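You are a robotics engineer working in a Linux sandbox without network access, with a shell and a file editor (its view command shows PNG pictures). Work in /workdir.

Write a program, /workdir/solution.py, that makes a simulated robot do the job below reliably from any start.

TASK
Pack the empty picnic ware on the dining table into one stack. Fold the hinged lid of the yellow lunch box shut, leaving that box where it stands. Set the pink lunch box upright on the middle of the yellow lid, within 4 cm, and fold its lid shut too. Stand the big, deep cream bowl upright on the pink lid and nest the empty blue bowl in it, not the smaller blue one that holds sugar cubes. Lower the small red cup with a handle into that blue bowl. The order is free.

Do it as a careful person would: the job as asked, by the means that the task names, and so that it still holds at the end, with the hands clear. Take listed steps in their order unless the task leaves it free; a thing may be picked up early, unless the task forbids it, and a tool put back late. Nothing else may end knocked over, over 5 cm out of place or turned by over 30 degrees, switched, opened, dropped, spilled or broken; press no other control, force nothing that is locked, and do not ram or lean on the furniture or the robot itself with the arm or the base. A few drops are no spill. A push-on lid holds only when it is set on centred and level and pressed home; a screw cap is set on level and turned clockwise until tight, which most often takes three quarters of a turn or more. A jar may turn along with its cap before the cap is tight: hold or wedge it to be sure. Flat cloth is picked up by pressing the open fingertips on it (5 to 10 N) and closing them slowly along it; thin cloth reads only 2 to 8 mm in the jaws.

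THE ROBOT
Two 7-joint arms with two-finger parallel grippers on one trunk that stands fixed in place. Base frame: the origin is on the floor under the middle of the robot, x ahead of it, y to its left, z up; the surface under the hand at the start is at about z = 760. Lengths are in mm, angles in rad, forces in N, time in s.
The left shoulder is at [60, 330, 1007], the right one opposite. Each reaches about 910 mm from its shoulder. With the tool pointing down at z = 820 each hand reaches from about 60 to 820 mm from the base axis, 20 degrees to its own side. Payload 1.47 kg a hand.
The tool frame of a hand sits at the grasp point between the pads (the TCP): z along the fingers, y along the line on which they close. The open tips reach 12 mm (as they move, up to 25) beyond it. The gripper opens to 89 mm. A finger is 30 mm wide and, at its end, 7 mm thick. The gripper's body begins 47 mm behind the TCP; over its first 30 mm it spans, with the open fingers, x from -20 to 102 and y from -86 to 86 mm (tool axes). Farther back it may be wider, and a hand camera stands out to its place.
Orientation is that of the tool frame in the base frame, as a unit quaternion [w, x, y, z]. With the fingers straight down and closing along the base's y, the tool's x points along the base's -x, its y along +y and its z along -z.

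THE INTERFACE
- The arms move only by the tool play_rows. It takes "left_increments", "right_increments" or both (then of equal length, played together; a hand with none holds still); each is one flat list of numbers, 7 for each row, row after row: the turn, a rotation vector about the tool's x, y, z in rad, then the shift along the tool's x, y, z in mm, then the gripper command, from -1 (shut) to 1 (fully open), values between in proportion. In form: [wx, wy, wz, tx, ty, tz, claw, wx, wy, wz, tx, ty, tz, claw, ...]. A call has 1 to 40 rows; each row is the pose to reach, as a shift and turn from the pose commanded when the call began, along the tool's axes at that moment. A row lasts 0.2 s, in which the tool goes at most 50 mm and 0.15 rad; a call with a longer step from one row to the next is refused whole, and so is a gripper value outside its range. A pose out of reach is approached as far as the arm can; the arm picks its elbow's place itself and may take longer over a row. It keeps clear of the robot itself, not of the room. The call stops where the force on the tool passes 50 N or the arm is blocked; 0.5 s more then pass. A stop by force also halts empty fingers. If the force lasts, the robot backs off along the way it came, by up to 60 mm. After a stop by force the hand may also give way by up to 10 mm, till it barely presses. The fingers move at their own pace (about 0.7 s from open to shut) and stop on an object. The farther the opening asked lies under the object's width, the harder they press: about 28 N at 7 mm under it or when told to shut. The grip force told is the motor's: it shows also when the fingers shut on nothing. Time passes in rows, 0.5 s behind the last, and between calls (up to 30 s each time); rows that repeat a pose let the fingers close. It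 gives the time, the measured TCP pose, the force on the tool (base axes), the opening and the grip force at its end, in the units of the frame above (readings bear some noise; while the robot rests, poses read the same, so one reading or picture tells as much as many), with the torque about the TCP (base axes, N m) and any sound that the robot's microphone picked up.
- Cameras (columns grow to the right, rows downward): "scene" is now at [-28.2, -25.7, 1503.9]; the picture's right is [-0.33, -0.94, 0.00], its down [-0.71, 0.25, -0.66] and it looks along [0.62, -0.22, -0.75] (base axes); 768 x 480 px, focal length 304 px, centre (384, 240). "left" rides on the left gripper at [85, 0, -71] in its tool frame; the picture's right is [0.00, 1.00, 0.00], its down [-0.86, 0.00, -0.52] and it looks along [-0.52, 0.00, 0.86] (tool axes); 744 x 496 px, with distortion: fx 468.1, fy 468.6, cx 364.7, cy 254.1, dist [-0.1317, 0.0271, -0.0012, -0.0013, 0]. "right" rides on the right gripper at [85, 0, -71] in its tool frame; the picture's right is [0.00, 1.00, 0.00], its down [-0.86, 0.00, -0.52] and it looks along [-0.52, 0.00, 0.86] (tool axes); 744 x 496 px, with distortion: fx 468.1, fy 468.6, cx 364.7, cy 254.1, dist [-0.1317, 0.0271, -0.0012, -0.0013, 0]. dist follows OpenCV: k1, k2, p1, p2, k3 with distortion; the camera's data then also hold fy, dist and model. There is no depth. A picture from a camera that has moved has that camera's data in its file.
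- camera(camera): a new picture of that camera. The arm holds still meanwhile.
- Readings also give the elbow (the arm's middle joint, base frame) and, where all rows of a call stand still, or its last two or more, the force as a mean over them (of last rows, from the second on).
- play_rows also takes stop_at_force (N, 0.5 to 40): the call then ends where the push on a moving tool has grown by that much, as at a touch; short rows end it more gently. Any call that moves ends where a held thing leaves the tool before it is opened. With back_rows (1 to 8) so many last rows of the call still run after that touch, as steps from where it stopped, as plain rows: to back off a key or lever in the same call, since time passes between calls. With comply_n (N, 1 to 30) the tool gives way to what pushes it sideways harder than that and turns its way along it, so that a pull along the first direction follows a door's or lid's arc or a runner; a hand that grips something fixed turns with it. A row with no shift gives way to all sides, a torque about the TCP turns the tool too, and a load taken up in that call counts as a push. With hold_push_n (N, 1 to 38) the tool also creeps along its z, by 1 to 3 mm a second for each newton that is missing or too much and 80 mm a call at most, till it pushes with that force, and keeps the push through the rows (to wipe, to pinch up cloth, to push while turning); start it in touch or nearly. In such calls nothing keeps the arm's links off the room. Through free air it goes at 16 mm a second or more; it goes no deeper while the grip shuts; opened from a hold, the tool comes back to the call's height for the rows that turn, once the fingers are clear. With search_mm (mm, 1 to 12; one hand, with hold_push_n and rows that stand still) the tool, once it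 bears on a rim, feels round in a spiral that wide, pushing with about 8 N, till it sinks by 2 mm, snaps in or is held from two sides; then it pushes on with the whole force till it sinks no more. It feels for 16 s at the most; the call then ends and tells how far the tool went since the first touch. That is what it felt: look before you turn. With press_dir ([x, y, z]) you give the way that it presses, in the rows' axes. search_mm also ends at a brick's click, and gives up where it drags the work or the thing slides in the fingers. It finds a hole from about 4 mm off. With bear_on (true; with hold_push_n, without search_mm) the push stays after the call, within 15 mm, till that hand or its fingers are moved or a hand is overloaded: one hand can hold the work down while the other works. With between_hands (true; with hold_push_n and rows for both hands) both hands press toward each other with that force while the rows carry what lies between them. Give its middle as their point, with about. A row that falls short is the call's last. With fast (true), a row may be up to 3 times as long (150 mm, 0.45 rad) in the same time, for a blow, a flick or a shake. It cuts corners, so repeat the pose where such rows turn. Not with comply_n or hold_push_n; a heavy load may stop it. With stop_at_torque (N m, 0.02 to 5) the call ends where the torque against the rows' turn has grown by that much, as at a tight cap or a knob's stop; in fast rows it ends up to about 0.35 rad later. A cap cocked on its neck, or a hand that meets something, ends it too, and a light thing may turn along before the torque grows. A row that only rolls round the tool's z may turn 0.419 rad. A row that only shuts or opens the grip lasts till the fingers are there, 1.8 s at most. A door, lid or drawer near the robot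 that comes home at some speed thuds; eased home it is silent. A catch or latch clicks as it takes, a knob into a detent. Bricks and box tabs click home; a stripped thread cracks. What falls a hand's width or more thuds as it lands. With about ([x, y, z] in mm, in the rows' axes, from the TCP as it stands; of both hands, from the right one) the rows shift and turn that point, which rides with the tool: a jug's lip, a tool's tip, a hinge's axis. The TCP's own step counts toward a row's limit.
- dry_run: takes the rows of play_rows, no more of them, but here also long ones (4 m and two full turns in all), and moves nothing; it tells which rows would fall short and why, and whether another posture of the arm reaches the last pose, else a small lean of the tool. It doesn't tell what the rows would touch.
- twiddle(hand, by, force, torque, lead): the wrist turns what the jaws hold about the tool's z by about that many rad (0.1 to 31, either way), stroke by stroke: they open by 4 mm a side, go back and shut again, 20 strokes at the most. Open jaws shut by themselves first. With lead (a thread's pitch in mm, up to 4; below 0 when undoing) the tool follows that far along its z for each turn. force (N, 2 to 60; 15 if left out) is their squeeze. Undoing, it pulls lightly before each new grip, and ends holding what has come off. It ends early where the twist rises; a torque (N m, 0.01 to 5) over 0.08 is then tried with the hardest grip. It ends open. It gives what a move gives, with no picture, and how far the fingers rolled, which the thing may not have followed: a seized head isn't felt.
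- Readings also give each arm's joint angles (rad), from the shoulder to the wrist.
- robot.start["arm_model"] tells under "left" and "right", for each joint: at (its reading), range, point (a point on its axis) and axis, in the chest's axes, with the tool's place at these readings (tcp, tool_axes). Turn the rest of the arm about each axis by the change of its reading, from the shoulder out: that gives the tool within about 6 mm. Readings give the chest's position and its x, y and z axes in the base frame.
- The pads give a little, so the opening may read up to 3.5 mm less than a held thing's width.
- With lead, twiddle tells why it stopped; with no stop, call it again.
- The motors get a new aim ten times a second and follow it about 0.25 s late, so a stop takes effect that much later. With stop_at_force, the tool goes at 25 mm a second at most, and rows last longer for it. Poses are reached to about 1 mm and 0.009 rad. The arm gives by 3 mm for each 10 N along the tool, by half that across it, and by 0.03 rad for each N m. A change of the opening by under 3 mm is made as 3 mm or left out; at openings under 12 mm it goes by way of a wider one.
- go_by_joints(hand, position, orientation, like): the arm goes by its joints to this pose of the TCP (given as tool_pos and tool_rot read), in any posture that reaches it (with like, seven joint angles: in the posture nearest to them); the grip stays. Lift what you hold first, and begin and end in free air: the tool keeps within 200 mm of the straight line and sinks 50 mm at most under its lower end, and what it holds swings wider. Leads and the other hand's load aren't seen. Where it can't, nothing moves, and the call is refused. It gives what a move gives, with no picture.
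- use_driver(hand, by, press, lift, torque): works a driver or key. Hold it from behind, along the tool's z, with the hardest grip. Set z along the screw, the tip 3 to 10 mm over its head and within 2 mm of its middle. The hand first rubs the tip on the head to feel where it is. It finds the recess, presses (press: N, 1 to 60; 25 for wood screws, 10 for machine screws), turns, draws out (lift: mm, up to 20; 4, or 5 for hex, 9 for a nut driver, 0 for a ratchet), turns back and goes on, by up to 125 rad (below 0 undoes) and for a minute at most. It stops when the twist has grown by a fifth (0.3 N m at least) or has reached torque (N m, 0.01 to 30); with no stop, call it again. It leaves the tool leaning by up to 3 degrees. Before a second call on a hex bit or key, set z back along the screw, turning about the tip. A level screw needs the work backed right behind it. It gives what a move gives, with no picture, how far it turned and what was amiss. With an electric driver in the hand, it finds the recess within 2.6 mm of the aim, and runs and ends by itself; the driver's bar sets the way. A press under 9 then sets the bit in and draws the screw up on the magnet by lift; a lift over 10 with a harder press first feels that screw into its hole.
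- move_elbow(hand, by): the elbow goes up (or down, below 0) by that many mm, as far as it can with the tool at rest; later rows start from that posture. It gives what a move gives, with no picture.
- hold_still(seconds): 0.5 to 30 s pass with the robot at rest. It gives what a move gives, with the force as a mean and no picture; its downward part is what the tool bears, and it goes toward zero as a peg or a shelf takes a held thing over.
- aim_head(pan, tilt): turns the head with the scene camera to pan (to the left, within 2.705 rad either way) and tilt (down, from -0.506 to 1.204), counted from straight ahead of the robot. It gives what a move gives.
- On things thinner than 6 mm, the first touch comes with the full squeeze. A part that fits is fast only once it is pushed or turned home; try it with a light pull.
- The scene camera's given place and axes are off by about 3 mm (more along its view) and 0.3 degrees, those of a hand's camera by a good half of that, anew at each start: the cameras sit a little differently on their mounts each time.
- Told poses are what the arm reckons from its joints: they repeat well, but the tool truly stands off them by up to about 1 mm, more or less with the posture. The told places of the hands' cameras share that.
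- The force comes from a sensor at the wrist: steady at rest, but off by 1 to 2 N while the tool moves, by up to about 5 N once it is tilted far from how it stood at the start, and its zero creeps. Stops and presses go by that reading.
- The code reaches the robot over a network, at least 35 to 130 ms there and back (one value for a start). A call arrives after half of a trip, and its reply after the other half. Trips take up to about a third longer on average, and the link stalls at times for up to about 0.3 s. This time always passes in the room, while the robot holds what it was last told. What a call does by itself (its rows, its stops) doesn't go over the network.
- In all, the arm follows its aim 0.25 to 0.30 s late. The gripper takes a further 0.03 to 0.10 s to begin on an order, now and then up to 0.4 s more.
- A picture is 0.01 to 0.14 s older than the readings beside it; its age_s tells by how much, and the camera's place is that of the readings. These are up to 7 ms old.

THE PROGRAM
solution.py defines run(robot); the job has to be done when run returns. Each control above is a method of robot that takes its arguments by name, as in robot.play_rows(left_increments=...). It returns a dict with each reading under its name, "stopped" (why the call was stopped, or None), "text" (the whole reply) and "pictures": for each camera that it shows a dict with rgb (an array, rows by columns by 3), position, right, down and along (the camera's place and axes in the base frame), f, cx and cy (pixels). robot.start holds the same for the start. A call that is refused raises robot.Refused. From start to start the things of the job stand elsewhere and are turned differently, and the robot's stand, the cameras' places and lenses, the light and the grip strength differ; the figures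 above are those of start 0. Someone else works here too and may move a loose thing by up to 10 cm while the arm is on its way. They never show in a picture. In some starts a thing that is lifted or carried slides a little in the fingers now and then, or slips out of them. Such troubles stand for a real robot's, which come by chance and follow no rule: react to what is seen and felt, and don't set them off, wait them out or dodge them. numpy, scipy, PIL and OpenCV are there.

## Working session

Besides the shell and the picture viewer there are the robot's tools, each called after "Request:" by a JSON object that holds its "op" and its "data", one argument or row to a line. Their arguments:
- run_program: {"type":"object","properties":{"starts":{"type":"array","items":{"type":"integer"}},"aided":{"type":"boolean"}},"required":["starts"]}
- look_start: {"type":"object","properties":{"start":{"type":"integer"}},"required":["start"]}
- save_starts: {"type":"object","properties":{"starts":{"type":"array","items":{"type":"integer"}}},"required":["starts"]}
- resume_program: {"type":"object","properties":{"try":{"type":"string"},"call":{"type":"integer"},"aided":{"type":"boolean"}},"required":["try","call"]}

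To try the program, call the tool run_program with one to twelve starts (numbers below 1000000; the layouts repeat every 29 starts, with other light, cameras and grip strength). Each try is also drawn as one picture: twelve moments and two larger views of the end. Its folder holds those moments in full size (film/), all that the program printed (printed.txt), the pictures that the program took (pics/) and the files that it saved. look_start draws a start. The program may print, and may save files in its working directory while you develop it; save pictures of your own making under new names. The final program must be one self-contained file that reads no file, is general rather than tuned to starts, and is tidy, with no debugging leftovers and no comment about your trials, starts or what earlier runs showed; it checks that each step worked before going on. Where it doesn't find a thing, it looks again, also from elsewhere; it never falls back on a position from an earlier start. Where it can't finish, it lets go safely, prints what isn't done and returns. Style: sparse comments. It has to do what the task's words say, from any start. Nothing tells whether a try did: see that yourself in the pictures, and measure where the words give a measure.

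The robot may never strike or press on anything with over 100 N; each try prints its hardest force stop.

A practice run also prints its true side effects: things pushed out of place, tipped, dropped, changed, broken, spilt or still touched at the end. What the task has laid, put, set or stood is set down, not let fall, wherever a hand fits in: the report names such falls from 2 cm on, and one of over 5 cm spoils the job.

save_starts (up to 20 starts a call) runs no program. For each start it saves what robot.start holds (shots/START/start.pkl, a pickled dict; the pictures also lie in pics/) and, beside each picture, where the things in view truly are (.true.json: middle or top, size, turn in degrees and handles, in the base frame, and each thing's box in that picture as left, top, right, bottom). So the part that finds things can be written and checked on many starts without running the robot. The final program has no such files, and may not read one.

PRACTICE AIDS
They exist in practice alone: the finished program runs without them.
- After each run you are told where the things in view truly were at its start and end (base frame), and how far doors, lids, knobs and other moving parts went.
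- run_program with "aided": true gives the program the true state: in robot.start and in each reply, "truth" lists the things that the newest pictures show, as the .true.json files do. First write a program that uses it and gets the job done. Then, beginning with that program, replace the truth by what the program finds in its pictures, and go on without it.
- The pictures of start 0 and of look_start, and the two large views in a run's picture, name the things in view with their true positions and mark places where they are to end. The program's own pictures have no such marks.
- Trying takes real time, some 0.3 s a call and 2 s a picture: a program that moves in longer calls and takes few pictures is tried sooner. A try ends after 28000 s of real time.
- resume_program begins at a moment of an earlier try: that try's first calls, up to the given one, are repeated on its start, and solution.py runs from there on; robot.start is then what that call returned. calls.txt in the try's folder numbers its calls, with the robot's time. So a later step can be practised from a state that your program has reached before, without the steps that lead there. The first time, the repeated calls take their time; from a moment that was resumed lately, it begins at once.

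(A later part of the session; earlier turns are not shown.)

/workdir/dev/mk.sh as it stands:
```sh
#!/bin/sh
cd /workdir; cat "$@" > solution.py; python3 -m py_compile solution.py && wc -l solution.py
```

```bash
cd /workdir && cat src/45_load.py src/50_job.py; ls src; cat dev/trace.py dev/sab.py
```

```text
# ---------------------------------------------------------------- a thing in a hand

class Load:
    def __init__(self, hand, thing, grasp):
        self.hand, self.grasp, self.name = hand, grasp, thing.name
        self.in_tool = replace(thing, T=np.linalg.inv(grasp.T))
        self.in_sight = True

    @property
    def in_room(self):
        return replace(self.in_tool, T=self.hand.T @ self.in_tool.T)

    @property
    def gone(self):
        return self.hand.gap < self.grasp.widths[0]

    @property
    def loose(self):
        tool = np.linalg.inv(self.in_tool.T)
        slide = np.linalg.norm(tool[:3, 3] - self.grasp.T[:3, 3])
        if self.name in BOWLS:
            slide = tool[2, 3] - self.grasp.T[2, 3]
        turn = np.linalg.norm(tool[2, :3] - self.grasp.T[2, :3])
        return not self.in_sight or slide > 12 or turn > rad(20 if self.name == "cup" else 10)

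    def slid_poses(self):
        """Where the thing may be once it has slid along the fingers and sagged about their tips."""
        now, T = self.in_room, self.hand.T
        tips = apply(T, 20 * Z)
        sag = unit(np.cross(Z, now.middle - tips))
        return [replace(now, T=turn_about(tips, rad(angle) * sag) @ shifted(now.T, slide * T[:3, 2]))
                for slide in (0, 12, 24) for angle in (0, 12, 24)]

    def look(self):
        """Finds how the thing sits in the fingers. Gives the views, blind where it hangs."""
        views = [self.hand.rig.look(camera) for camera in (self.hand.name, "scene")]
        found = fit(self.in_room, views, IN_HAND, 12)
        if found.match < 0.75:
            rivals = [fit(guess, views, IN_HAND, 16) for guess in self.slid_poses()]
            if found.match < 0.45:
                rivals.append(fit(self.in_room, views, LOOSE, 25))
            rival = max(rivals, key=lambda thing: thing.match)
            found = rival if rival.match > found.match + 0.08 else found
        self.in_sight = found.match > 0.4
        if self.in_sight:
            self.in_tool = replace(found, T=np.linalg.inv(self.hand.T) @ found.T)
        return [view.past([self.in_room]) for view in views]

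    def seated(self, place):
        """The tool's pose at which the thing stands in this place."""
        if self.name in BOWLS:
            planned = place @ self.grasp.T @ self.in_tool.T
            place = pose(place[:3, 3], axes_from(place[:3, 2], planned[:3, 1]))
        return place @ np.linalg.inv(self.in_tool.T)


# ---------------------------------------------------------------- the job

SURE = {"yellow": 0.72, "pink": 0.72, "cream": 0.72, "blue": 0.75, "cup": 0.66}
LIKELY = {"yellow": 0.45, "pink": 0.45, "cream": 0.45, "blue": 0.62, "cup": 0.45}
LOOKOUTS = ((260, -60), (-260, 60), (60, -100), (-60, 100), (420, -150), (-420, 150))
TRIES = 7


def shift_between(a, b):
    """How far the body of a thing lies from where it was."""
    if a.name in BOWLS:
        return np.linalg.norm(a.at - b.at) + 80 * np.linalg.norm(a.T[:3, 2] - b.T[:3, 2])
    body = PARTS[a.name][0].points
    return np.linalg.norm(apply(a.T, body) - apply(b.T, body), axis=1).max() + 100 * (abs(a.lid - b.lid) > rad(15))


class Job:
    def __init__(self, robot):
        self.rig = Rig(robot)
        self.hands = self.rig.hands
        self.things = {}
        self.mistaken = []
        self.latched = set()
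        self.set_aside = set()
        self.overview = []

    def others(self, name):
        return [thing for thing in self.things.values() if thing.name != name]

    def below(self, name):
        return STACK[STACK.index(name) - 1]

    # Looking

    def recognise(self, name, views):
        known = self.things.get(name)
        earlier = [thing for thing in self.others(name) if STACK.index(thing.name) < STACK.index(name)]
        in_line = [thing for thing in self.others(name) if known and apart(thing.at, known.at) < 60]
        on_top = [thing for thing in in_line if thing not in earlier and thing.at[2] > known.at[2]]
        around = [thing for thing in earlier if thing.name in BOWLS and (thing in in_line or thing.at[2] > TABLE + 30)]
        views = [view.past(on_top, around) for view in views]
        found = [fit(known, views)] if known else []
        if not found or found[0].match < SURE[name]:
            floors = [(seat(thing), 120) for thing in earlier if seat(thing)[2] > TABLE + 30]
            found = ranked(found + search(name, views, [(TABLE * Z, 900)] + floors))
        found = [thing for thing in found if thing.match > SURE[name]
                 or all(other.name != name or apart(other.at, thing.at) > 40 for other in self.mistaken)]
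        if found and not on_top:
            askew = fit(found[0], views, LOOSE, 14)
            found = [askew] if askew.match > found[0].match + 0.1 else found
        return found[0] if found and found[0].match > LIKELY[name] else None

    def survey(self):
        """Looks at all things from the top down. What still bears its load is where it was."""
        with suppress(Trouble):
            self.park()
        self.overview = [self.rig.look(camera) for camera in ("scene", "left", "right")]
        for name, above in reversed(list(zip(STACK, STACK[1:] + (None,)))):
            if not (above and self.is_stacked(above)):
                self.note(name, self.recognise(name, self.overview))

    def note(self, name, thing):
        self.things.pop(name, None)
        if thing:
            self.things[name] = thing
            if thing.lid > rad(15):
                self.latched.discard(name)

    def need(self, *names):
        """Looks from other places for things that the survey didn't show."""
        for name in names:
            for y, turn in LOOKOUTS:
                if name not in self.things:
                    hand = self.hands[y < 0]
                    self.park(but=hand)
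                    self.travel(hand, pose([470, y, 1170], rot(rad(turn) * Z) @ DOWN))
                    self.note(name, self.recognise(name, [self.rig.look(hand.name), self.rig.look("scene")]))
            if name not in self.things:
                raise Trouble(f"{name} is not to be seen")

    def unmoved(self, name, hand):
        """Looks again from close by."""
        before = self.things[name]
        views = [self.rig.look(hand.name)]
        now = fit(before, views)
        if now.match < SURE[name]:
            now = self.recognise(name, views + [self.rig.look("scene")])
        stayed = now and shift_between(before, now) < 14
        if not now or stayed and now.match < (LIKELY[name] + SURE[name]) / 2:
            self.mistaken.append(self.things.pop(name))
            raise Trouble(f"{name} isn't where it seemed to be")
        self.note(name, now)
        return stayed

    # Moving about

    def travel(self, hand, target):
        stop = hand.move(*best_route(hand, target, self.others(None)), step=34, turn=0.13)
        if stop or np.linalg.norm(hand.T[:3, 3] - target[:3, 3]) > 8:
            raise Trouble(f"the {hand.name} hand didn't get through: {stop or 'out of reach'}")

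    def park(self, but=None):
        for hand in self.hands:
            if hand is not but and np.abs(hand.T - hand.rest).max() > 5:
                self.travel(hand, hand.rest)

    def feel(self, hand, target, force=4.0, step=5):
        """Goes toward the target till something is touched. Gives the distance that is left."""
        hand.move(target, step=step, stop_at_force=force)
        return np.linalg.norm(hand.T[:3, 3] - target[:3, 3])

    # Lids

    def shut(self, name):
        self.need(name)
        for _ in range(4):
            hand, aside, facing = best_sweep(self.hands, self.things[name], self.others(name))
            self.park(but=hand)
            hand.opening = 0
            self.travel(hand, backed(lid_sweep(self.things[name], aside, facing)[0], 70))
            if self.unmoved(name, hand):
                break
        else:
            raise Trouble(f"{name} doesn't keep its place")
        clicks = self.rig.clicks
        *sweep, over_catch = lid_sweep(self.things[name], aside, facing)
        if sweep and (self.feel(hand, sweep[0], step=8) > 5 or hand.move(*sweep[1:], step=15)):
            hand.move(backed(hand.T, 70))
            raise Trouble(f"something is in the way of the {name} lid")
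        self.feel(hand, over_catch, 6)
        self.feel(hand, backed(over_catch, -28), 3, 3)
        for force in (10, 17, 24, 31, 38):
            if self.rig.clicks == clicks:
                self.rig.call("play_rows", **hand.rows([hand.T] * 8), hold_push_n=force)
        self.things[name] = replace(self.things[name], lid=0.0)
        hand.move(backed(over_catch, 30), step=15)
        if self.rig.clicks > clicks:
            self.latched.add(name)

    # Carrying

    def plan(self, name, support):
        """Where the thing is hard to stack from its place, it goes to a spare one first, with no support."""
        thing, others = self.things[name], self.others(name)
        ways = ((support, goals(name, self.things[support]), 0),
                (None, spare_places(thing, others, self.overview), TOO_COSTLY if name in self.set_aside else 60))
        plans = [(cost + detour, *plan, onto) for onto, places, detour in ways
                 for cost, *plan in transfers(self.hands, thing, places, others, self.overview)]
        for _, hand, grasp, place, onto in sorted(plans, key=lambda plan: plan[0]):
            pick, put = thing.T @ grasp.T, place @ grasp.T
            if hand.reaches(backed(pick, HOVER), pick, shifted(pick, 80 * Z), shifted(put, 90 * Z), put):
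                return hand, grasp, place, onto
        raise Trouble(f"no hand can take {name}")

    def reach_for(self, name, support):
        for _ in range(5):
            plan = self.plan(name, support)
            hand, grasp, *_ = plan
            self.park(but=hand)
            hand.opening = grasp.opening
            self.travel(hand, backed(self.things[name].T @ grasp.T, HOVER))
            if self.unmoved(name, hand):
                hand.move(backed(self.things[name].T @ grasp.T, 45), step=15)
                if self.unmoved(name, hand):
                    return plan
                hand.move(backed(hand.T, HOVER - 45), step=20)
        raise Trouble(f"{name} doesn't keep its place")

    def take(self, name, hand, grasp):
        thing = self.things[name]
        hand.move(backed(thing.T @ grasp.T, 42), step=8)
        if self.feel(hand, thing.T @ grasp.T) > 5:
            hand.move(backed(hand.T, 60), step=15)
            raise Trouble(f"the fingers met something beside {name}")
        hand.grip(0)
        if not grasp.widths[0] < hand.gap < grasp.widths[1]:
            self.let_go(hand, grasp.opening)
            raise Trouble(f"the fingers missed {name}")
        return Load(hand, thing, grasp)

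    def let_go(self, hand, opening):
        hand.grip(opening)
        hand.move(backed(hand.T, 45), step=6)
        hand.move(backed(hand.T, 40), step=20)

    def watch(self, load, place, support):
        """Looks at the load, and at its support once that is near. Gives the place, moved along with the support."""
        if load.gone:
            raise Trouble(f"{load.name} slipped out")
        views = load.look()
        if not support or apart(load.in_room.at, place[:3, 3]) > 220:
            return place
        before = self.things[support]
        now = fit(before, views, reach=12)
        if now.match < 0.4:
            now = self.recognise(support, views)
        if not now or now.match < 0.6 or support in BOXES and shift_between(before, now) < 12:
            return place
        self.things[support] = now
        return shifted(place, now.at - before.at) if support in BOWLS else now.T @ np.linalg.inv(before.T) @ place

    def over(self, load, place):
        """The tool's pose at which the load hangs just clear of all that stands at the place."""
        tops = [thing.points()[:, 2].max() for thing in self.others(load.name) if apart(thing.at, place[:3, 3]) < 60]
        bottom = replace(load.in_tool, T=place).points()[:, 2].min()
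        return shifted(load.seated(place), (max(tops + [bottom]) + 40 - bottom) * Z)

    def bring(self, load, place, support=None, turn_back=False):
        """Carries the load over the place, leg by leg."""
        hand = load.hand
        for _ in range(8):
            place = self.watch(load, place, support)
            target = self.over(load, place)
            if apart(load.in_room.at, place[:3, 3]) < 30 and abs(hand.T[2, 3] - target[2, 3]) < 30:
                return place
            if load.loose and turn_back:
                raise Trouble(f"{load.name} slid in the fingers")
            route = best_route(hand, target, self.others(load.name), load.in_tool)
            poses = hand.path([hand.T, *route], 22, 0.09)
            leg = poses if len(poses) < 13 else poses[:-8][:18]
            stop = hand.move(*leg, step=30, turn=0.13)
            if not load.gone and (stop or np.linalg.norm(hand.T[:3, 3] - leg[-1][:3, 3]) > 10):
                raise Trouble(f"the {hand.name} hand didn't get through: {stop or 'out of reach'}")
            turn_back = turn_back and apart(load.in_room.at, place[:3, 3]) > 220
        raise Trouble(f"{load.name} didn't get to its place")

    def set_down(self, load, place, support):
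        hand = load.hand
        nesting = load.name == "blue" and support
        for last in (False, False, True):
            target = load.seated(place)
            if nesting:  # leaves room for the finger between the two walls
                outward = unit((target[:3, 3] - place[:3, 3]) * FLAT)
                target = turn_about(place[:3, 3], rad(3) * np.cross(outward, Z)) @ shifted(target, -2 * outward)
            above = shifted(target, (self.over(load, place)[2, 3] - target[2, 3]) * Z)
            hand.move(above, step=8, turn=0.05)
            early = self.feel(hand, shifted(target, -25 * Z), 3.5, 4) - 25
            if load.gone:
                raise Trouble(f"{load.name} slipped out")
            if early < (22 if nesting else 10) or last:
                break
            hand.move(above, step=10)
            place = self.watch(load, place, support)
        self.things[load.name] = replace(load.in_tool, T=place)

    def put_back(self, load, origin):
        hand, pick = load.hand, origin @ load.grasp.T
        if apart(hand.T[:3, 3], pick[:3, 3]) > 10:
            with suppress(Trouble):
                self.bring(load, origin)
        if not load.gone:
            self.feel(hand, shifted(hand.T, (pick[2, 3] - 5 - hand.T[2, 3]) * Z))

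    def stack(self, name):
        self.need(self.below(name), name)
        hand, grasp, place, support = self.reach_for(name, self.below(name))
        origin = self.things[name].T
        load = self.take(name, hand, grasp)
        try:
            hand.move(shifted(hand.T, 32 * Z), step=8)
            self.set_down(load, self.bring(load, place, support, turn_back=True), support)
            if not support:
                self.set_aside.add(name)
        except Trouble:
            self.put_back(load, origin)
            raise
        finally:
            self.let_go(hand, grasp.release)

    # The whole

    def is_shut(self, name):
        return name in self.latched and name in self.things

    def is_stacked(self, name):
        thing, support = self.things.get(name), self.things.get(self.below(name))
        if not thing or not support:
            return False
        off, high, tilt = {"pink": (22, 10, 6), "cream": (25, 10, 8), "blue": (22, 16, 15), "cup": (35, 18, 30)}[name]
        place = seat(support)
        return apart(thing.at, place) < off and abs(thing.at[2] - place[2]) < high and thing.tilt < rad(tilt)

    def steps(self):
        return [("shut the yellow lid", self.is_shut, self.shut, "yellow"),
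                ("set the pink box on the yellow one", self.is_stacked, self.stack, "pink"),
                ("shut the pink lid", self.is_shut, self.shut, "pink"),
                ("stand the cream bowl on the pink lid", self.is_stacked, self.stack, "cream"),
                ("nest the blue bowl in the cream one", self.is_stacked, self.stack, "blue"),
                ("lower the cup into the blue bowl", self.is_stacked, self.stack, "cup")]

    def undone(self):
        return [(words, action, name) for words, done, action, name in self.steps() if not done(name)]

    def work(self):
        self.rig.call("aim_head", pan=0.05, tilt=0.95)
        tried = []
        while True:
            self.survey()
            if not self.undone():
                return
            words, action, name = self.undone()[0]
            if tried.count(words) >= TRIES:
                return
            tried.append(words)
            try:
                action(name)
            except Trouble as trouble:
                print(f"{words}: {trouble}")


def run(robot):
    job = Job(robot)
    try:
        job.work()
    except Trouble as trouble:
        print(trouble)
    left = [words for words, _, _ in job.undone()]
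    print("Not done: " + "; ".join(left) if left else "Done.")
10_shapes.py
20_sight.py
30_motion.py
40_plan.py
45_load.py
50_job.py


# ================= development trace
import sys,pickle,traceback,time
_LOG=None; _REC=[]; _TR={}
def _r(v): return '['+' '.join('%.0f'%x for x in v)+']'
def _log(*a): print(*a,file=_LOG)
def _true(name):
    L=_TR.get('now') or []
    for t in L:
        n=t['name']
        if name in BOXES and n==('lunch box lid' if name=='yellow' else 'second lunch box lid'):
            ax=np.array(t['axis']); f=unit(np.cross(Z,ax)); B=[b for b in L if b['name']=='lunch box' and np.linalg.norm(np.array(b['centre'])-t['pivot'])<80]
            return 'T%s y%.0f lid%.0f'%(_r(np.array(t['pivot'])+71*f-22.5*Z if not B else B[0]['centre']),np.degrees(azimuth(f)),t['now'])+(' t%d'%B[0]['tilt'] if B else '')
        if n=={'cream':'mixing bowl','blue':'soup bowl','cup':'coffee cup'}.get(name):
            return 'T%s t%d'%(_r(t['centre']),t['tilt'])+(' y%.0f'%np.degrees(azimuth(np.array(t['handles'][0])-t['centre'])) if name=='cup' and 'handles' in t else '')
    return ''
def _d(t):
    if not t: return 'None'
    c=apply(t.T,np.array({'cup':[19,0,27.5],'cream':[0,0,35.5],'blue':[0,0,30.5]}.get(t.name,[0,0,21.5])))
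    return '%s%s t%.0f'%(t.name,_r(c),np.degrees(t.tilt))+('' if t.name in BOWLS else ' y%.0f'%np.degrees(azimuth(t.T[:3,0])))+(' lid%.0f'%np.degrees(t.lid) if t.name in BOXES else '')+' m%.0f'%(t.match*100)
_call=Rig.call
def _c(self,control,**a):
    rep=_call(self,control,**a); self.n=getattr(self,'n',0)+1
    if rep.get('truth') is not None and control=='camera':
        if _TR.get('n')!=self.n-1: _TR['now']=[]
        _TR['now']=rep['truth']+_TR['now']; _TR['n']=self.n
    _REC.append((self.n,control,a.get('camera'),{k:v for k,v in self.state.items() if k not in('pictures','arm_model')}))
    if control=='play_rows':
        h='left' if 'left_increments' in a else 'right'; s=self.state
        ex=[l for l in rep['text'].split('\n') if not l.startswith(('left_','right_','t:','chest','head','left joints allow','right joints allow','truth'))]
        ex=' | '.join(ex).replace('the force on the tool changed by as much as was asked','TOUCH').replace("; the commanded pose now lies on the row's line, as far along as the tool got",'')[:160]
        _log('   #%d t%.0f %s n%d %s F%s g%.1f %s %s'%(self.n,s['t'],h[0],len(a[h+'_increments'])//7,_r(s[h+'_tool_pos']),np.round(s[h+'_ft_force'],1).tolist(),s[h+'_finger_gap'],' '.join('%s=%s'%(k[:4],v) for k,v in a.items() if 'incr' not in k),ex+_slide(s)))
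    return rep
Rig.call=_c
def _wrap(cls,name,fmt):
    f=getattr(cls,name)
    def g(self,*a,**k):
        r=f(self,*a,**k); _log(fmt(self,a,r)); return r
    setattr(cls,name,g)
_wrap(Job,'recognise',lambda s,a,r:' see #%d %s %s'%(s.rig.n,_d(r) if r else a[0]+' None',_true(a[0])))
_wrap(Job,'unmoved',lambda s,a,r:' near #%d %s %s %s'%(s.rig.n,_d(s.things[a[0]]),_true(a[0]),'' if r else 'MOVED'))
_wrap(Load,'look',lambda s,a,r:' held #%d %s %s %s'%(s.hand.rig.n,_d(s.in_room),_true(s.name),'UNSEEN' if not s.in_sight else 'LOOSE' if s.loose else ''))
def _pl(s,a,r):
    if not r: return 'PLAN none'
    h,g,p,_=r; thing=s.things[a[0]]; o=s.others(a[0]); T=thing.T@g.T; G=p@g.T
    return ' '.join(map(str,('PLAN',thing.name,h.name,'at',_r(T[:3,3]),'z',np.round(T[:3,2],2),'x',np.round(T[:3,0],2),'cost %.1f'%pick_cost(h,thing,g,o,s.overview),'to',_r(G[:3,3]),'z',np.round(G[:3,2],2),'cost %.1f'%put_cost(h,thing.name,g,p,o))))
_wrap(Job,'plan',_pl)
_reaches=Hand.reaches
def _rc(self,*w):
    r=_reaches(self,*w); self.rig.dry=getattr(self.rig,'dry',0)+1
    if not r: _log(' dry run fails',self.name,_r(w[1][:3,3]),np.round(w[1][:3,2],2),_r(w[-1][:3,3]),np.round(w[-1][:3,2],2))
    return r
Hand.reaches=_rc
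_li=Load.__init__
def _linit(self,hand,thing,grasp):
    _li(self,hand,thing,grasp); _TR['load']=self; _TR['rel']=None; _TR['t0']=hand.rig.state['t']; _slide(hand.rig.state)
Load.__init__=_linit
def _slide(st):
    L=_TR.get('load')
    if not L or not st.get('truth'): return ''
    if L.hand.opening>0: _TR['load']=None; return ''
    n={'pink':'lunch box','cream':'mixing bowl','blue':'soup bowl','cup':'coffee cup'}[L.name]
    c=[t for t in st['truth'] if t['name']==n]
    if not c: return ' rel?'
    c=min(c,key=lambda t:np.linalg.norm(t['centre']-L.in_room.middle-20*Z))
    rel=apply(np.linalg.inv(L.hand.T),np.array(c['centre'],float))
    if _TR['rel'] is None: _TR['rel']=rel
    d=rel-_TR['rel']
    return ' +%.1fs rel%s t%d'%(st['t']-_TR['t0'],_r(d),c['tilt'])+(' SLID' if np.linalg.norm(d)>8 else '')
_run=run
def run(robot):
    global _LOG
    _LOG=open('log.txt','w',buffering=1); out=sys.stdout
    class Tee:
        def write(s,x): out.write(x); _LOG.write(x if x=='\n' else '>>> '+x)
        def flush(s): pass
    sys.stdout=Tee()
    try: _run(robot)
    except Exception: _log(traceback.format_exc()); out.write('CRASH '+traceback.format_exc()[-300:])
    finally: sys.stdout=out; pickle.dump(_REC,open('rec.pkl','wb'))

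# ================= development: drops things on purpose
SAB=dict(names=('pink','cream','blue','cup'),seed=1,p=1.0)
_mv=Hand.move
def _smove(self,*w,step=30,turn=0.12,**o):
    L=_TR.get('load')
    if 'rng' not in SAB:
        SAB['rng']=r=np.random.default_rng(SAB['seed']+int(abs(self.rig.robot.start['pictures']['scene']['position'][0])*10)+int(self.rig.robot.start['left_tool_pos'][0]*10))
        SAB['at']={n:r.uniform(0.05,1.0) for n in SAB['names'] if r.random()<SAB['p']}
    if L and L.hand is self and L.name in SAB['at'] and len(w)>1:
        if not hasattr(L,'total'): L.total=SAB['len']; L.done=0
        k=int(SAB['at'][L.name]*L.total)-L.done; L.done+=len(w)
        if k<len(w):
            del SAB['at'][L.name]
            _mv(self,*w[:max(k,1)],step=step,turn=turn); _log('SABOTAGE',_d(L.in_room))
            self.grip(66 if L.name=='cup' else 13); self.rig.call('hold_still',seconds=1.0); self.grip(0); return 'dropped'
    return _mv(self,*w,step=step,turn=turn,**o)
Hand.move=_smove
_br=best_route
def best_route(hand,target,things,load=None):
    r=_br(hand,target,things,load); SAB['len']=len(hand.path([hand.T,*r],22,0.09)); return r
```

```bash
cd /workdir && dev/mk.sh src/*.py && grep -c SAB solution.py; cp -r src src_v2
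```

```text
1245 solution.py
0
```

Request:
{"op": "run_program", "data": {
  "starts": [46,47,48,49,50,51]
}}

```text
start 46: the program ran to its end; ended at 249 s after 141 calls; force stops 0; side effects: none; picture: runs/015_start46/film.png
truly, at the start (base frame, mm): lunch box lid middle [378.0, -150.0, 870.0], turned to 105.0 degrees (shut 0.0, open 105.0); lunch box middle [402.0, 139.0, 781.0], turned -153.0 degrees; second lunch box lid middle [453.0, 40.0, 870.0], turned to 105.0 degrees (shut 0.0, open 105.0); mixing bowl middle [689.0, -268.0, 795.0], turned 58.0 degrees; soup bowl middle [651.0, 13.0, 791.0], turned 91.0 degrees; coffee cup middle [725.0, 212.0, 788.0], turned -129.0 degrees; lunch box middle [490.0, -150.0, 781.0], turned 90.0 degrees
truly, at the end (base frame, mm): lunch box lid middle [493.0, -150.0, 827.0], turned to -0.0 degrees (shut 0.0, open 105.0); lunch box middle [491.0, -145.0, 856.0], turned 90.0 degrees; second lunch box lid middle [494.0, -145.0, 901.0], turned to -0.0 degrees (shut 0.0, open 105.0); mixing bowl middle [493.0, -142.0, 944.0], turned 59.0 degrees; soup bowl middle [490.0, -145.0, 944.0], turned 112.0 degrees; coffee cup middle [482.0, -142.0, 947.0], turned 160.0 degrees
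truly, parts that move: lunch box lid turns from 0 (shut) to 105 (open) degrees: 105 at the start, -0 to 105 on the way, -0 at the end; second lunch box lid turns from 0 (shut) to 105 (open) degrees: 105 at the start, -0 to 105 on the way, -0 at the end; music box lid turns from 0 (shut) to 100 (open) degrees: -0 at the start, -0 to -0 on the way, -0 at the end; coffee mill crank turns from 0 (shut) to 360 (open) degrees: 0 at the start, 0 to 0 on the way, 0 at the end; music box crank turns from 0 (shut) to 360 (open) degrees: 0 at the start, 0 to 0 on the way, 0 at the end; soda stand head slides from 0 (shut) to 150 (open) mm: 0 at the start, 0 to 0 on the way, 0 at the end; soda siphon stand gas button slides from 0 (shut) to 6 (open) mm: -0 at the start, -0 to -0 on the way, -0 at the end; nutcracker lever turns from 0 (shut) to 60 (open) degrees: 0 at the start, 0 to 0 on the way, 0 at the end
Done.

start 47: the program ran to its end; ended at 236 s after 140 calls; force stops 0; side effects: none; picture: runs/015_start47/film.png
truly, at the start (base frame, mm): lunch box lid middle [328.0, -150.0, 870.0], turned to 105.0 degrees (shut 0.0, open 105.0); lunch box middle [375.0, 297.0, 781.0], turned -18.0 degrees; second lunch box lid middle [409.0, 403.0, 870.0], turned to 105.0 degrees (shut 0.0, open 105.0); mixing bowl middle [632.0, -238.0, 795.0], turned -19.0 degrees; soup bowl middle [622.0, 28.0, 791.0], turned -22.0 degrees; coffee cup middle [660.0, 216.0, 788.0], turned 67.0 degrees; lunch box middle [440.0, -150.0, 781.0], turned 90.0 degrees
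truly, at the end (base frame, mm): lunch box lid middle [443.0, -150.0, 827.0], turned to -0.0 degrees (shut 0.0, open 105.0); lunch box middle [441.0, -145.0, 856.0], turned 90.0 degrees; second lunch box lid middle [444.0, -145.0, 901.0], turned to -0.0 degrees (shut 0.0, open 105.0); mixing bowl middle [441.0, -139.0, 944.0], turned -14.0 degrees; soup bowl middle [439.0, -136.0, 944.0], turned -14.0 degrees; coffee cup middle [442.0, -144.0, 947.0], turned -60.0 degrees; nutcracker lever middle [630.0, 578.0, 939.0], turned to 0.0 degrees (shut 0.0, open 60.0)
truly, parts that move: lunch box lid turns from 0 (shut) to 105 (open) degrees: 105 at the start, -0 to 105 on the way, -0 at the end; second lunch box lid turns from 0 (shut) to 105 (open) degrees: 105 at the start, -0 to 105 on the way, -0 at the end; nutcracker lever turns from 0 (shut) to 60 (open) degrees: 0 at the start, 0 to 0 on the way, 0 at the end; music box lid turns from 0 (shut) to 100 (open) degrees: -0 at the start, -0 to -0 on the way, -0 at the end; coffee mill crank turns from 0 (shut) to 360 (open) degrees: 0 at the start, 0 to 0 on the way, 0 at the end; music box crank turns from 0 (shut) to 360 (open) degrees: 0 at the start, 0 to 0 on the way, 0 at the end; soda stand head slides from 0 (shut) to 150 (open) mm: 0 at the start, 0 to 0 on the way, 0 at the end
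Done.

start 48: the program ran to its end; ended at 244 s after 141 calls; force stops 0; side effects: none; picture: runs/015_start48/film.png
truly, at the start (base frame, mm): lunch box lid middle [328.0, -150.0, 870.0], turned to 105.0 degrees (shut 0.0, open 105.0); lunch box middle [353.0, 120.0, 781.0], turned 122.0 degrees; second lunch box lid middle [258.0, 61.0, 870.0], turned to 105.0 degrees (shut 0.0, open 105.0); mixing bowl middle [646.0, -229.0, 795.0], turned -91.0 degrees; soup bowl middle [715.0, 42.0, 791.0], turned -3.0 degrees; coffee cup middle [709.0, 199.0, 788.0], turned 173.0 degrees; lunch box middle [440.0, -150.0, 781.0], turned 90.0 degrees
truly, at the end (base frame, mm): lunch box lid middle [443.0, -150.0, 827.0], turned to -0.0 degrees (shut 0.0, open 105.0); lunch box middle [441.0, -151.0, 856.0], turned 90.0 degrees; second lunch box lid middle [444.0, -151.0, 901.0], turned to -0.0 degrees (shut 0.0, open 105.0); mixing bowl middle [440.0, -154.0, 944.0], turned -88.0 degrees; soup bowl middle [437.0, -155.0, 944.0], turned -4.0 degrees; coffee cup middle [430.0, -152.0, 947.0], turned 143.0 degrees; nutcracker lever middle [630.0, 579.0, 939.0], turned to 0.0 degrees (shut 0.0, open 60.0)
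truly, parts that move: lunch box lid turns from 0 (shut) to 105 (open) degrees: 105 at the start, -0 to 105 on the way, -0 at the end; second lunch box lid turns from 0 (shut) to 105 (open) degrees: 105 at the start, -0 to 105 on the way, -0 at the end; nutcracker lever turns from 0 (shut) to 60 (open) degrees: 0 at the start, 0 to 0 on the way, 0 at the end; music box lid turns from 0 (shut) to 100 (open) degrees: -0 at the start, -0 to -0 on the way, -0 at the end; coffee mill crank turns from 0 (shut) to 360 (open) degrees: 0 at the start, 0 to 0 on the way, 0 at the end; music box crank turns from 0 (shut) to 360 (open) degrees: 0 at the start, 0 to 0 on the way, 0 at the end; soda stand head slides from 0 (shut) to 150 (open) mm: 0 at the start, 0 to 0 on the way, 0 at the end; soda siphon stand gas button slides from 0 (shut) to 6 (open) mm: -0 at the start, -0 to -0 on the way, -0 at the end
Done.

start 49: the program ran to its end; ended at 253 s after 146 calls; force stops 0; side effects: none; picture: runs/015_start49/film.png
truly, at the start (base frame, mm): lunch box lid middle [378.0, -200.0, 870.0], turned to 105.0 degrees (shut 0.0, open 105.0); lunch box middle [492.0, 203.0, 781.0], turned -163.0 degrees; second lunch box lid middle [524.0, 96.0, 870.0], turned to 105.0 degrees (shut 0.0, open 105.0); mixing bowl middle [689.0, -291.0, 795.0], turned 106.0 degrees; soup bowl middle [758.0, 9.0, 791.0], turned 97.0 degrees; coffee cup middle [710.0, 242.0, 788.0], turned -15.0 degrees; lunch box middle [490.0, -200.0, 781.0], turned 90.0 degrees
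truly, at the end (base frame, mm): lunch box lid middle [493.0, -200.0, 827.0], turned to -0.0 degrees (shut 0.0, open 105.0); lunch box middle [486.0, -199.0, 856.0], turned 90.0 degrees; second lunch box lid middle [488.0, -199.0, 901.0], turned to -0.0 degrees (shut 0.0, open 105.0); mixing bowl middle [477.0, -201.0, 944.0], turned 104.0 degrees; soup bowl middle [475.0, -202.0, 944.0], turned 128.0 degrees; coffee cup middle [476.0, -209.0, 947.0], turned -58.0 degrees; nutcracker lever middle [680.0, 529.0, 939.0], turned to 0.0 degrees (shut 0.0, open 60.0)
truly, parts that move: lunch box lid turns from 0 (shut) to 105 (open) degrees: 105 at the start, -0 to 105 on the way, -0 at the end; second lunch box lid turns from 0 (shut) to 105 (open) degrees: 105 at the start, -0 to 105 on the way, -0 at the end; nutcracker lever turns from 0 (shut) to 60 (open) degrees: 0 at the start, 0 to 0 on the way, 0 at the end; music box lid turns from 0 (shut) to 100 (open) degrees: -0 at the start, -0 to -0 on the way, -0 at the end; coffee mill crank turns from 0 (shut) to 360 (open) degrees: 0 at the start, 0 to 0 on the way, 0 at the end; music box crank turns from 0 (shut) to 360 (open) degrees: 0 at the start, 0 to 0 on the way, 0 at the end; soda stand head slides from 0 (shut) to 150 (open) mm: 0 at the start, 0 to 0 on the way, 0 at the end; soda siphon stand gas button slides from 0 (shut) to 6 (open) mm: -0 at the start, -0 to -0 on the way, -0 at the end
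Done.

start 50: the program ran to its end; ended at 230 s after 143 calls; force stops 0; side effects: none; picture: runs/015_start50/film.png
truly, at the start (base frame, mm): lunch box lid middle [278.0, -100.0, 870.0], turned to 105.0 degrees (shut 0.0, open 105.0); lunch box middle [373.0, 269.0, 781.0], turned 89.0 degrees; second lunch box lid middle [261.0, 271.0, 870.0], turned to 105.0 degrees (shut 0.0, open 105.0); mixing bowl middle [579.0, -232.0, 795.0], turned -170.0 degrees; soup bowl middle [647.0, 116.0, 791.0], turned 60.0 degrees; coffee cup middle [515.0, 315.0, 788.0], turned -127.0 degrees
truly, at the end (base frame, mm): lunch box lid middle [393.0, -100.0, 827.0], turned to -0.0 degrees (shut 0.0, open 105.0); lunch box middle [391.0, -99.0, 856.0], turned 90.0 degrees; second lunch box lid middle [394.0, -99.0, 901.0], turned to -0.0 degrees (shut 0.0, open 105.0); mixing bowl middle [388.0, -97.0, 944.0], turned -133.0 degrees; soup bowl middle [387.0, -93.0, 944.0], turned 45.0 degrees; coffee cup middle [389.0, -96.0, 947.0], turned -160.0 degrees; nutcracker lever middle [580.0, 628.0, 939.0], turned to 0.0 degrees (shut 0.0, open 60.0); music box lid middle [568.0, -430.0, 840.0], turned to -0.0 degrees (shut 0.0, open 100.0)
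truly, parts that move: lunch box lid turns from 0 (shut) to 105 (open) degrees: 105 at the start, -0 to 105 on the way, -0 at the end; second lunch box lid turns from 0 (shut) to 105 (open) degrees: 105 at the start, -0 to 105 on the way, -0 at the end; nutcracker lever turns from 0 (shut) to 60 (open) degrees: 0 at the start, 0 to 0 on the way, 0 at the end; music box lid turns from 0 (shut) to 100 (open) degrees: -0 at the start, -0 to -0 on the way, -0 at the end; coffee mill crank turns from 0 (shut) to 360 (open) degrees: 0 at the start, 0 to 0 on the way, 0 at the end; music box crank turns from 0 (shut) to 360 (open) degrees: 0 at the start, 0 to 0 on the way, 0 at the end; soda stand head slides from 0 (shut) to 150 (open) mm: 0 at the start, 0 to 0 on the way, 0 at the end
Done.

start 51: the program ran to its end; ended at 253 s after 151 calls; force stops 0; side effects: none; picture: runs/015_start51/film.png
truly, at the start (base frame, mm): lunch box lid middle [328.0, -150.0, 870.0], turned to 105.0 degrees (shut 0.0, open 105.0); lunch box middle [350.0, 316.0, 781.0], turned 107.0 degrees; second lunch box lid middle [243.0, 284.0, 870.0], turned to 105.0 degrees (shut 0.0, open 105.0); mixing bowl middle [628.0, -209.0, 795.0], turned 174.0 degrees; soup bowl middle [727.0, 40.0, 791.0], turned -79.0 degrees; coffee cup middle [697.0, 243.0, 788.0], turned -32.0 degrees; lunch box middle [440.0, -150.0, 781.0], turned 90.0 degrees
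truly, at the end (base frame, mm): lunch box lid middle [443.0, -149.0, 827.0], turned to -0.0 degrees (shut 0.0, open 105.0); lunch box middle [439.0, -148.0, 856.0], turned 91.0 degrees; second lunch box lid middle [442.0, -148.0, 901.0], turned to -0.0 degrees (shut 0.0, open 105.0); mixing bowl middle [436.0, -150.0, 944.0], turned 145.0 degrees; soup bowl middle [435.0, -153.0, 944.0], turned -98.0 degrees; coffee cup middle [439.0, -154.0, 947.0], turned -40.0 degrees; nutcracker lever middle [630.0, 579.0, 939.0], turned to 0.0 degrees (shut 0.0, open 60.0)
truly, parts that move: lunch box lid turns from 0 (shut) to 105 (open) degrees: 105 at the start, -0 to 105 on the way, -0 at the end; second lunch box lid turns from 0 (shut) to 105 (open) degrees: 105 at the start, -0 to 105 on the way, -0 at the end; nutcracker lever turns from 0 (shut) to 60 (open) degrees: 0 at the start, 0 to 0 on the way, 0 at the end; music box lid turns from 0 (shut) to 100 (open) degrees: -0 at the start, -0 to -0 on the way, -0 at the end; coffee mill crank turns from 0 (shut) to 360 (open) degrees: 0 at the start, 0 to 0 on the way, 0 at the end; music box crank turns from 0 (shut) to 360 (open) degrees: 0 at the start, 0 to 0 on the way, 0 at the end; soda stand head slides from 0 (shut) to 150 (open) mm: 0 at the start, 0 to 0 on the way, 0 at the end
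Done.
```

```bash
cd /workdir && ls runs | tail -8 && cat runs/015_*/printed.txt && wc -l solution.py && cat dev/replay.py dev/t4.py
```

```text
014_start21
014_start22
015_start46
015_start47
015_start48
015_start49
015_start50
015_start51
Done.
Done.
Done.
Done.
Done.
Done.
1245 solution.py
import sys,os; sys.path.insert(0,'dev')
from t1 import *
for f in sorted(glob.glob('src/[45]?_*.py')): exec(open(f).read())
class Run:
    def __init__(s,d):
        s.d=d=glob.glob(f'runs/{d}*')[0] if not os.path.isdir(d) else d
        s.rec=pickle.load(open(d+'/rec.pkl','rb')); s.cams=[r for r in s.rec if r[1]=='camera']
        s.files=dict(zip([r[0] for r in s.cams],sorted(f for f in glob.glob(d+'/pics/*.png') if '/000_' not in f)))
        st=dict(s.rec[0][3]); st['pictures']={c:load(f'{d}/pics/000_{c}.png') for c in('scene','left','right')}
        s.rig=Rig(Fake(st))
    def view(s,n):
        _,_,c,st=s.rec[n-1]; s.rig.state=dict(st,pictures={c:load(s.files[n])}); return s.rig.view(c,s.rig.gains[c])
    def group(s,n):
        ns=[n]
        while s.rec[ns[0]-2][1]=='camera' and s.rec[ns[0]-2][2] not in [s.rec[k-1][2] for k in ns]: ns.insert(0,ns[0]-1)
        return ns
    def views(s,n): return [s.view(k) for k in s.group(n)]
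    def truth(s,n):
        L=sum([s.rec[k-1][3].get('truth') or [] for k in s.group(n)],[]); out={}
        for k,t in truth_things(L).items(): out[k]=Thing(k,pose(t['p'],rot(t['yaw']*Z)),t.get('lid',0))
        return out
def desc(t): return 'None' if not t else '%s [%.0f %.0f %.0f] t%.0f y%.0f lid%.0f m%.0f'%(t.name,*t.at,np.degrees(t.tilt),np.degrees(azimuth(t.T[:3,0])),np.degrees(t.lid),t.match*100)
def crop(v,things,at,half=190,size=480,raw=False):
    u,d=v.project(at); S=size/(2*half*v.f/max(d,150))
    im=cv2.warpAffine(np.uint8(v.rgb[:,:,::-1]*(0.6+0.4*v.open[...,None])),np.array([[S,0,size/2-S*u[0]],[0,S,size/2-S*u[1]]]),(size,size))
    for t in things:
        for part,P,N in v.outline(t,7):
            for q in v.project(P)[0]: cv2.circle(im,tuple(np.int32((q-u)*S+size/2+.5)),1,(0,140,0) if t.name!='yellow' else (255,0,0),-1)
    return im
if __name__=='__main__':
    R=Run(sys.argv[1]); ims=[]
    for n in map(int,sys.argv[3:]):
        V=R.views(n); T=R.truth(n); names=sys.argv[2].split(',')
        for k in names: print(n,desc(T[k]),'|',desc(fit(T[k],V)),'|',desc(fit(T[k],V,reach=8)))
        ims+=[crop(v,[T[k] for k in names],T[names[0]].middle+30*Z) for v in V]
    mont(ims,'view/a.png',3 if len(ims)%3==0 else 4,1)
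import sys; sys.path.insert(0,'dev')
from t1 import *
exec(''.join(open(f).read() for f in sorted(glob.glob('src/[45]?_*.py'))))
r_=lambda v:'['+' '.join('%.0f'%x for x in v)+']'
for s in map(int,sys.argv[1:]):
    th=start_truth(s); r=Rig(Fake(pickle.load(open(f'shots/{s}/start.pkl','rb')))); V=[r.look(c) for c in('scene','left','right')]
    W={n:Thing(n,pose(t['p']*[1,1,0]+TABLE*Z,rot(t['yaw']*Z)),t.get('lid',0)) for n,t in th.items()}
    t0=time.time(); line=f'{s:2d}'
    for n in STACK:
        O=[t for t in W.values() if t.name!=n]
        if n not in W: line+=' unseen'; continue
        if n!='yellow':
            if n=='cup':
                res=''
                for k in range(8):
                    c=replace(W[n],T=pose(W[n].at,rot(k*np.pi/4*Z)@CUP_LYING[k%2])).resting_on(TABLE)
                    q=transfers(r.hands,c,goals(n,W['blue']),O,V)
                    if q and q[0][0]<100: _,h,g,pl=q[0]; res+=' %s%.0f+%.0f'%(h.name[0],pick_cost(h,c,g,O,V),put_cost(h,n,g,pl,O))
                    else: q=transfers(r.hands,c,spare_places(c,O,V),O,V); res+=' s%.0f'%q[0][0] if q else ' -'
            p=(transfers(r.hands,W[n],goals(n,W[STACK[STACK.index(n)-1]]),O,V)+[None])[0]
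            if not p: line+=f' | {n} NOPLAN'; W[n]=replace(W[n],T=goals(n,W[STACK[STACK.index(n)-1]])[0])
            else:
                _,h,g,pl=p; T=W[n].T@g.T
                line+=f' | {n[:2]} {h.name[0]} {pick_cost(h,W[n],g,O,V):.0f}+{put_cost(h,n,g,pl,O):.0f} l{np.degrees(np.arccos(-T[2,2])):.0f}@{np.degrees(azimuth(T[:3,2])):.0f}'+(f' f{pl[0,0]:.0f}' if n=='pink' else '')
                W[n]=replace(W[n],T=pl)
        if n in BOXES:
            h,a,f=best_sweep(r.hands,W[n],O); line+=f' sw {h.name[0]}{a},{f}'; W[n]=replace(W[n],lid=0)
    print(line,res,'%.1fs'%(time.time()-t0),flush=True)
```

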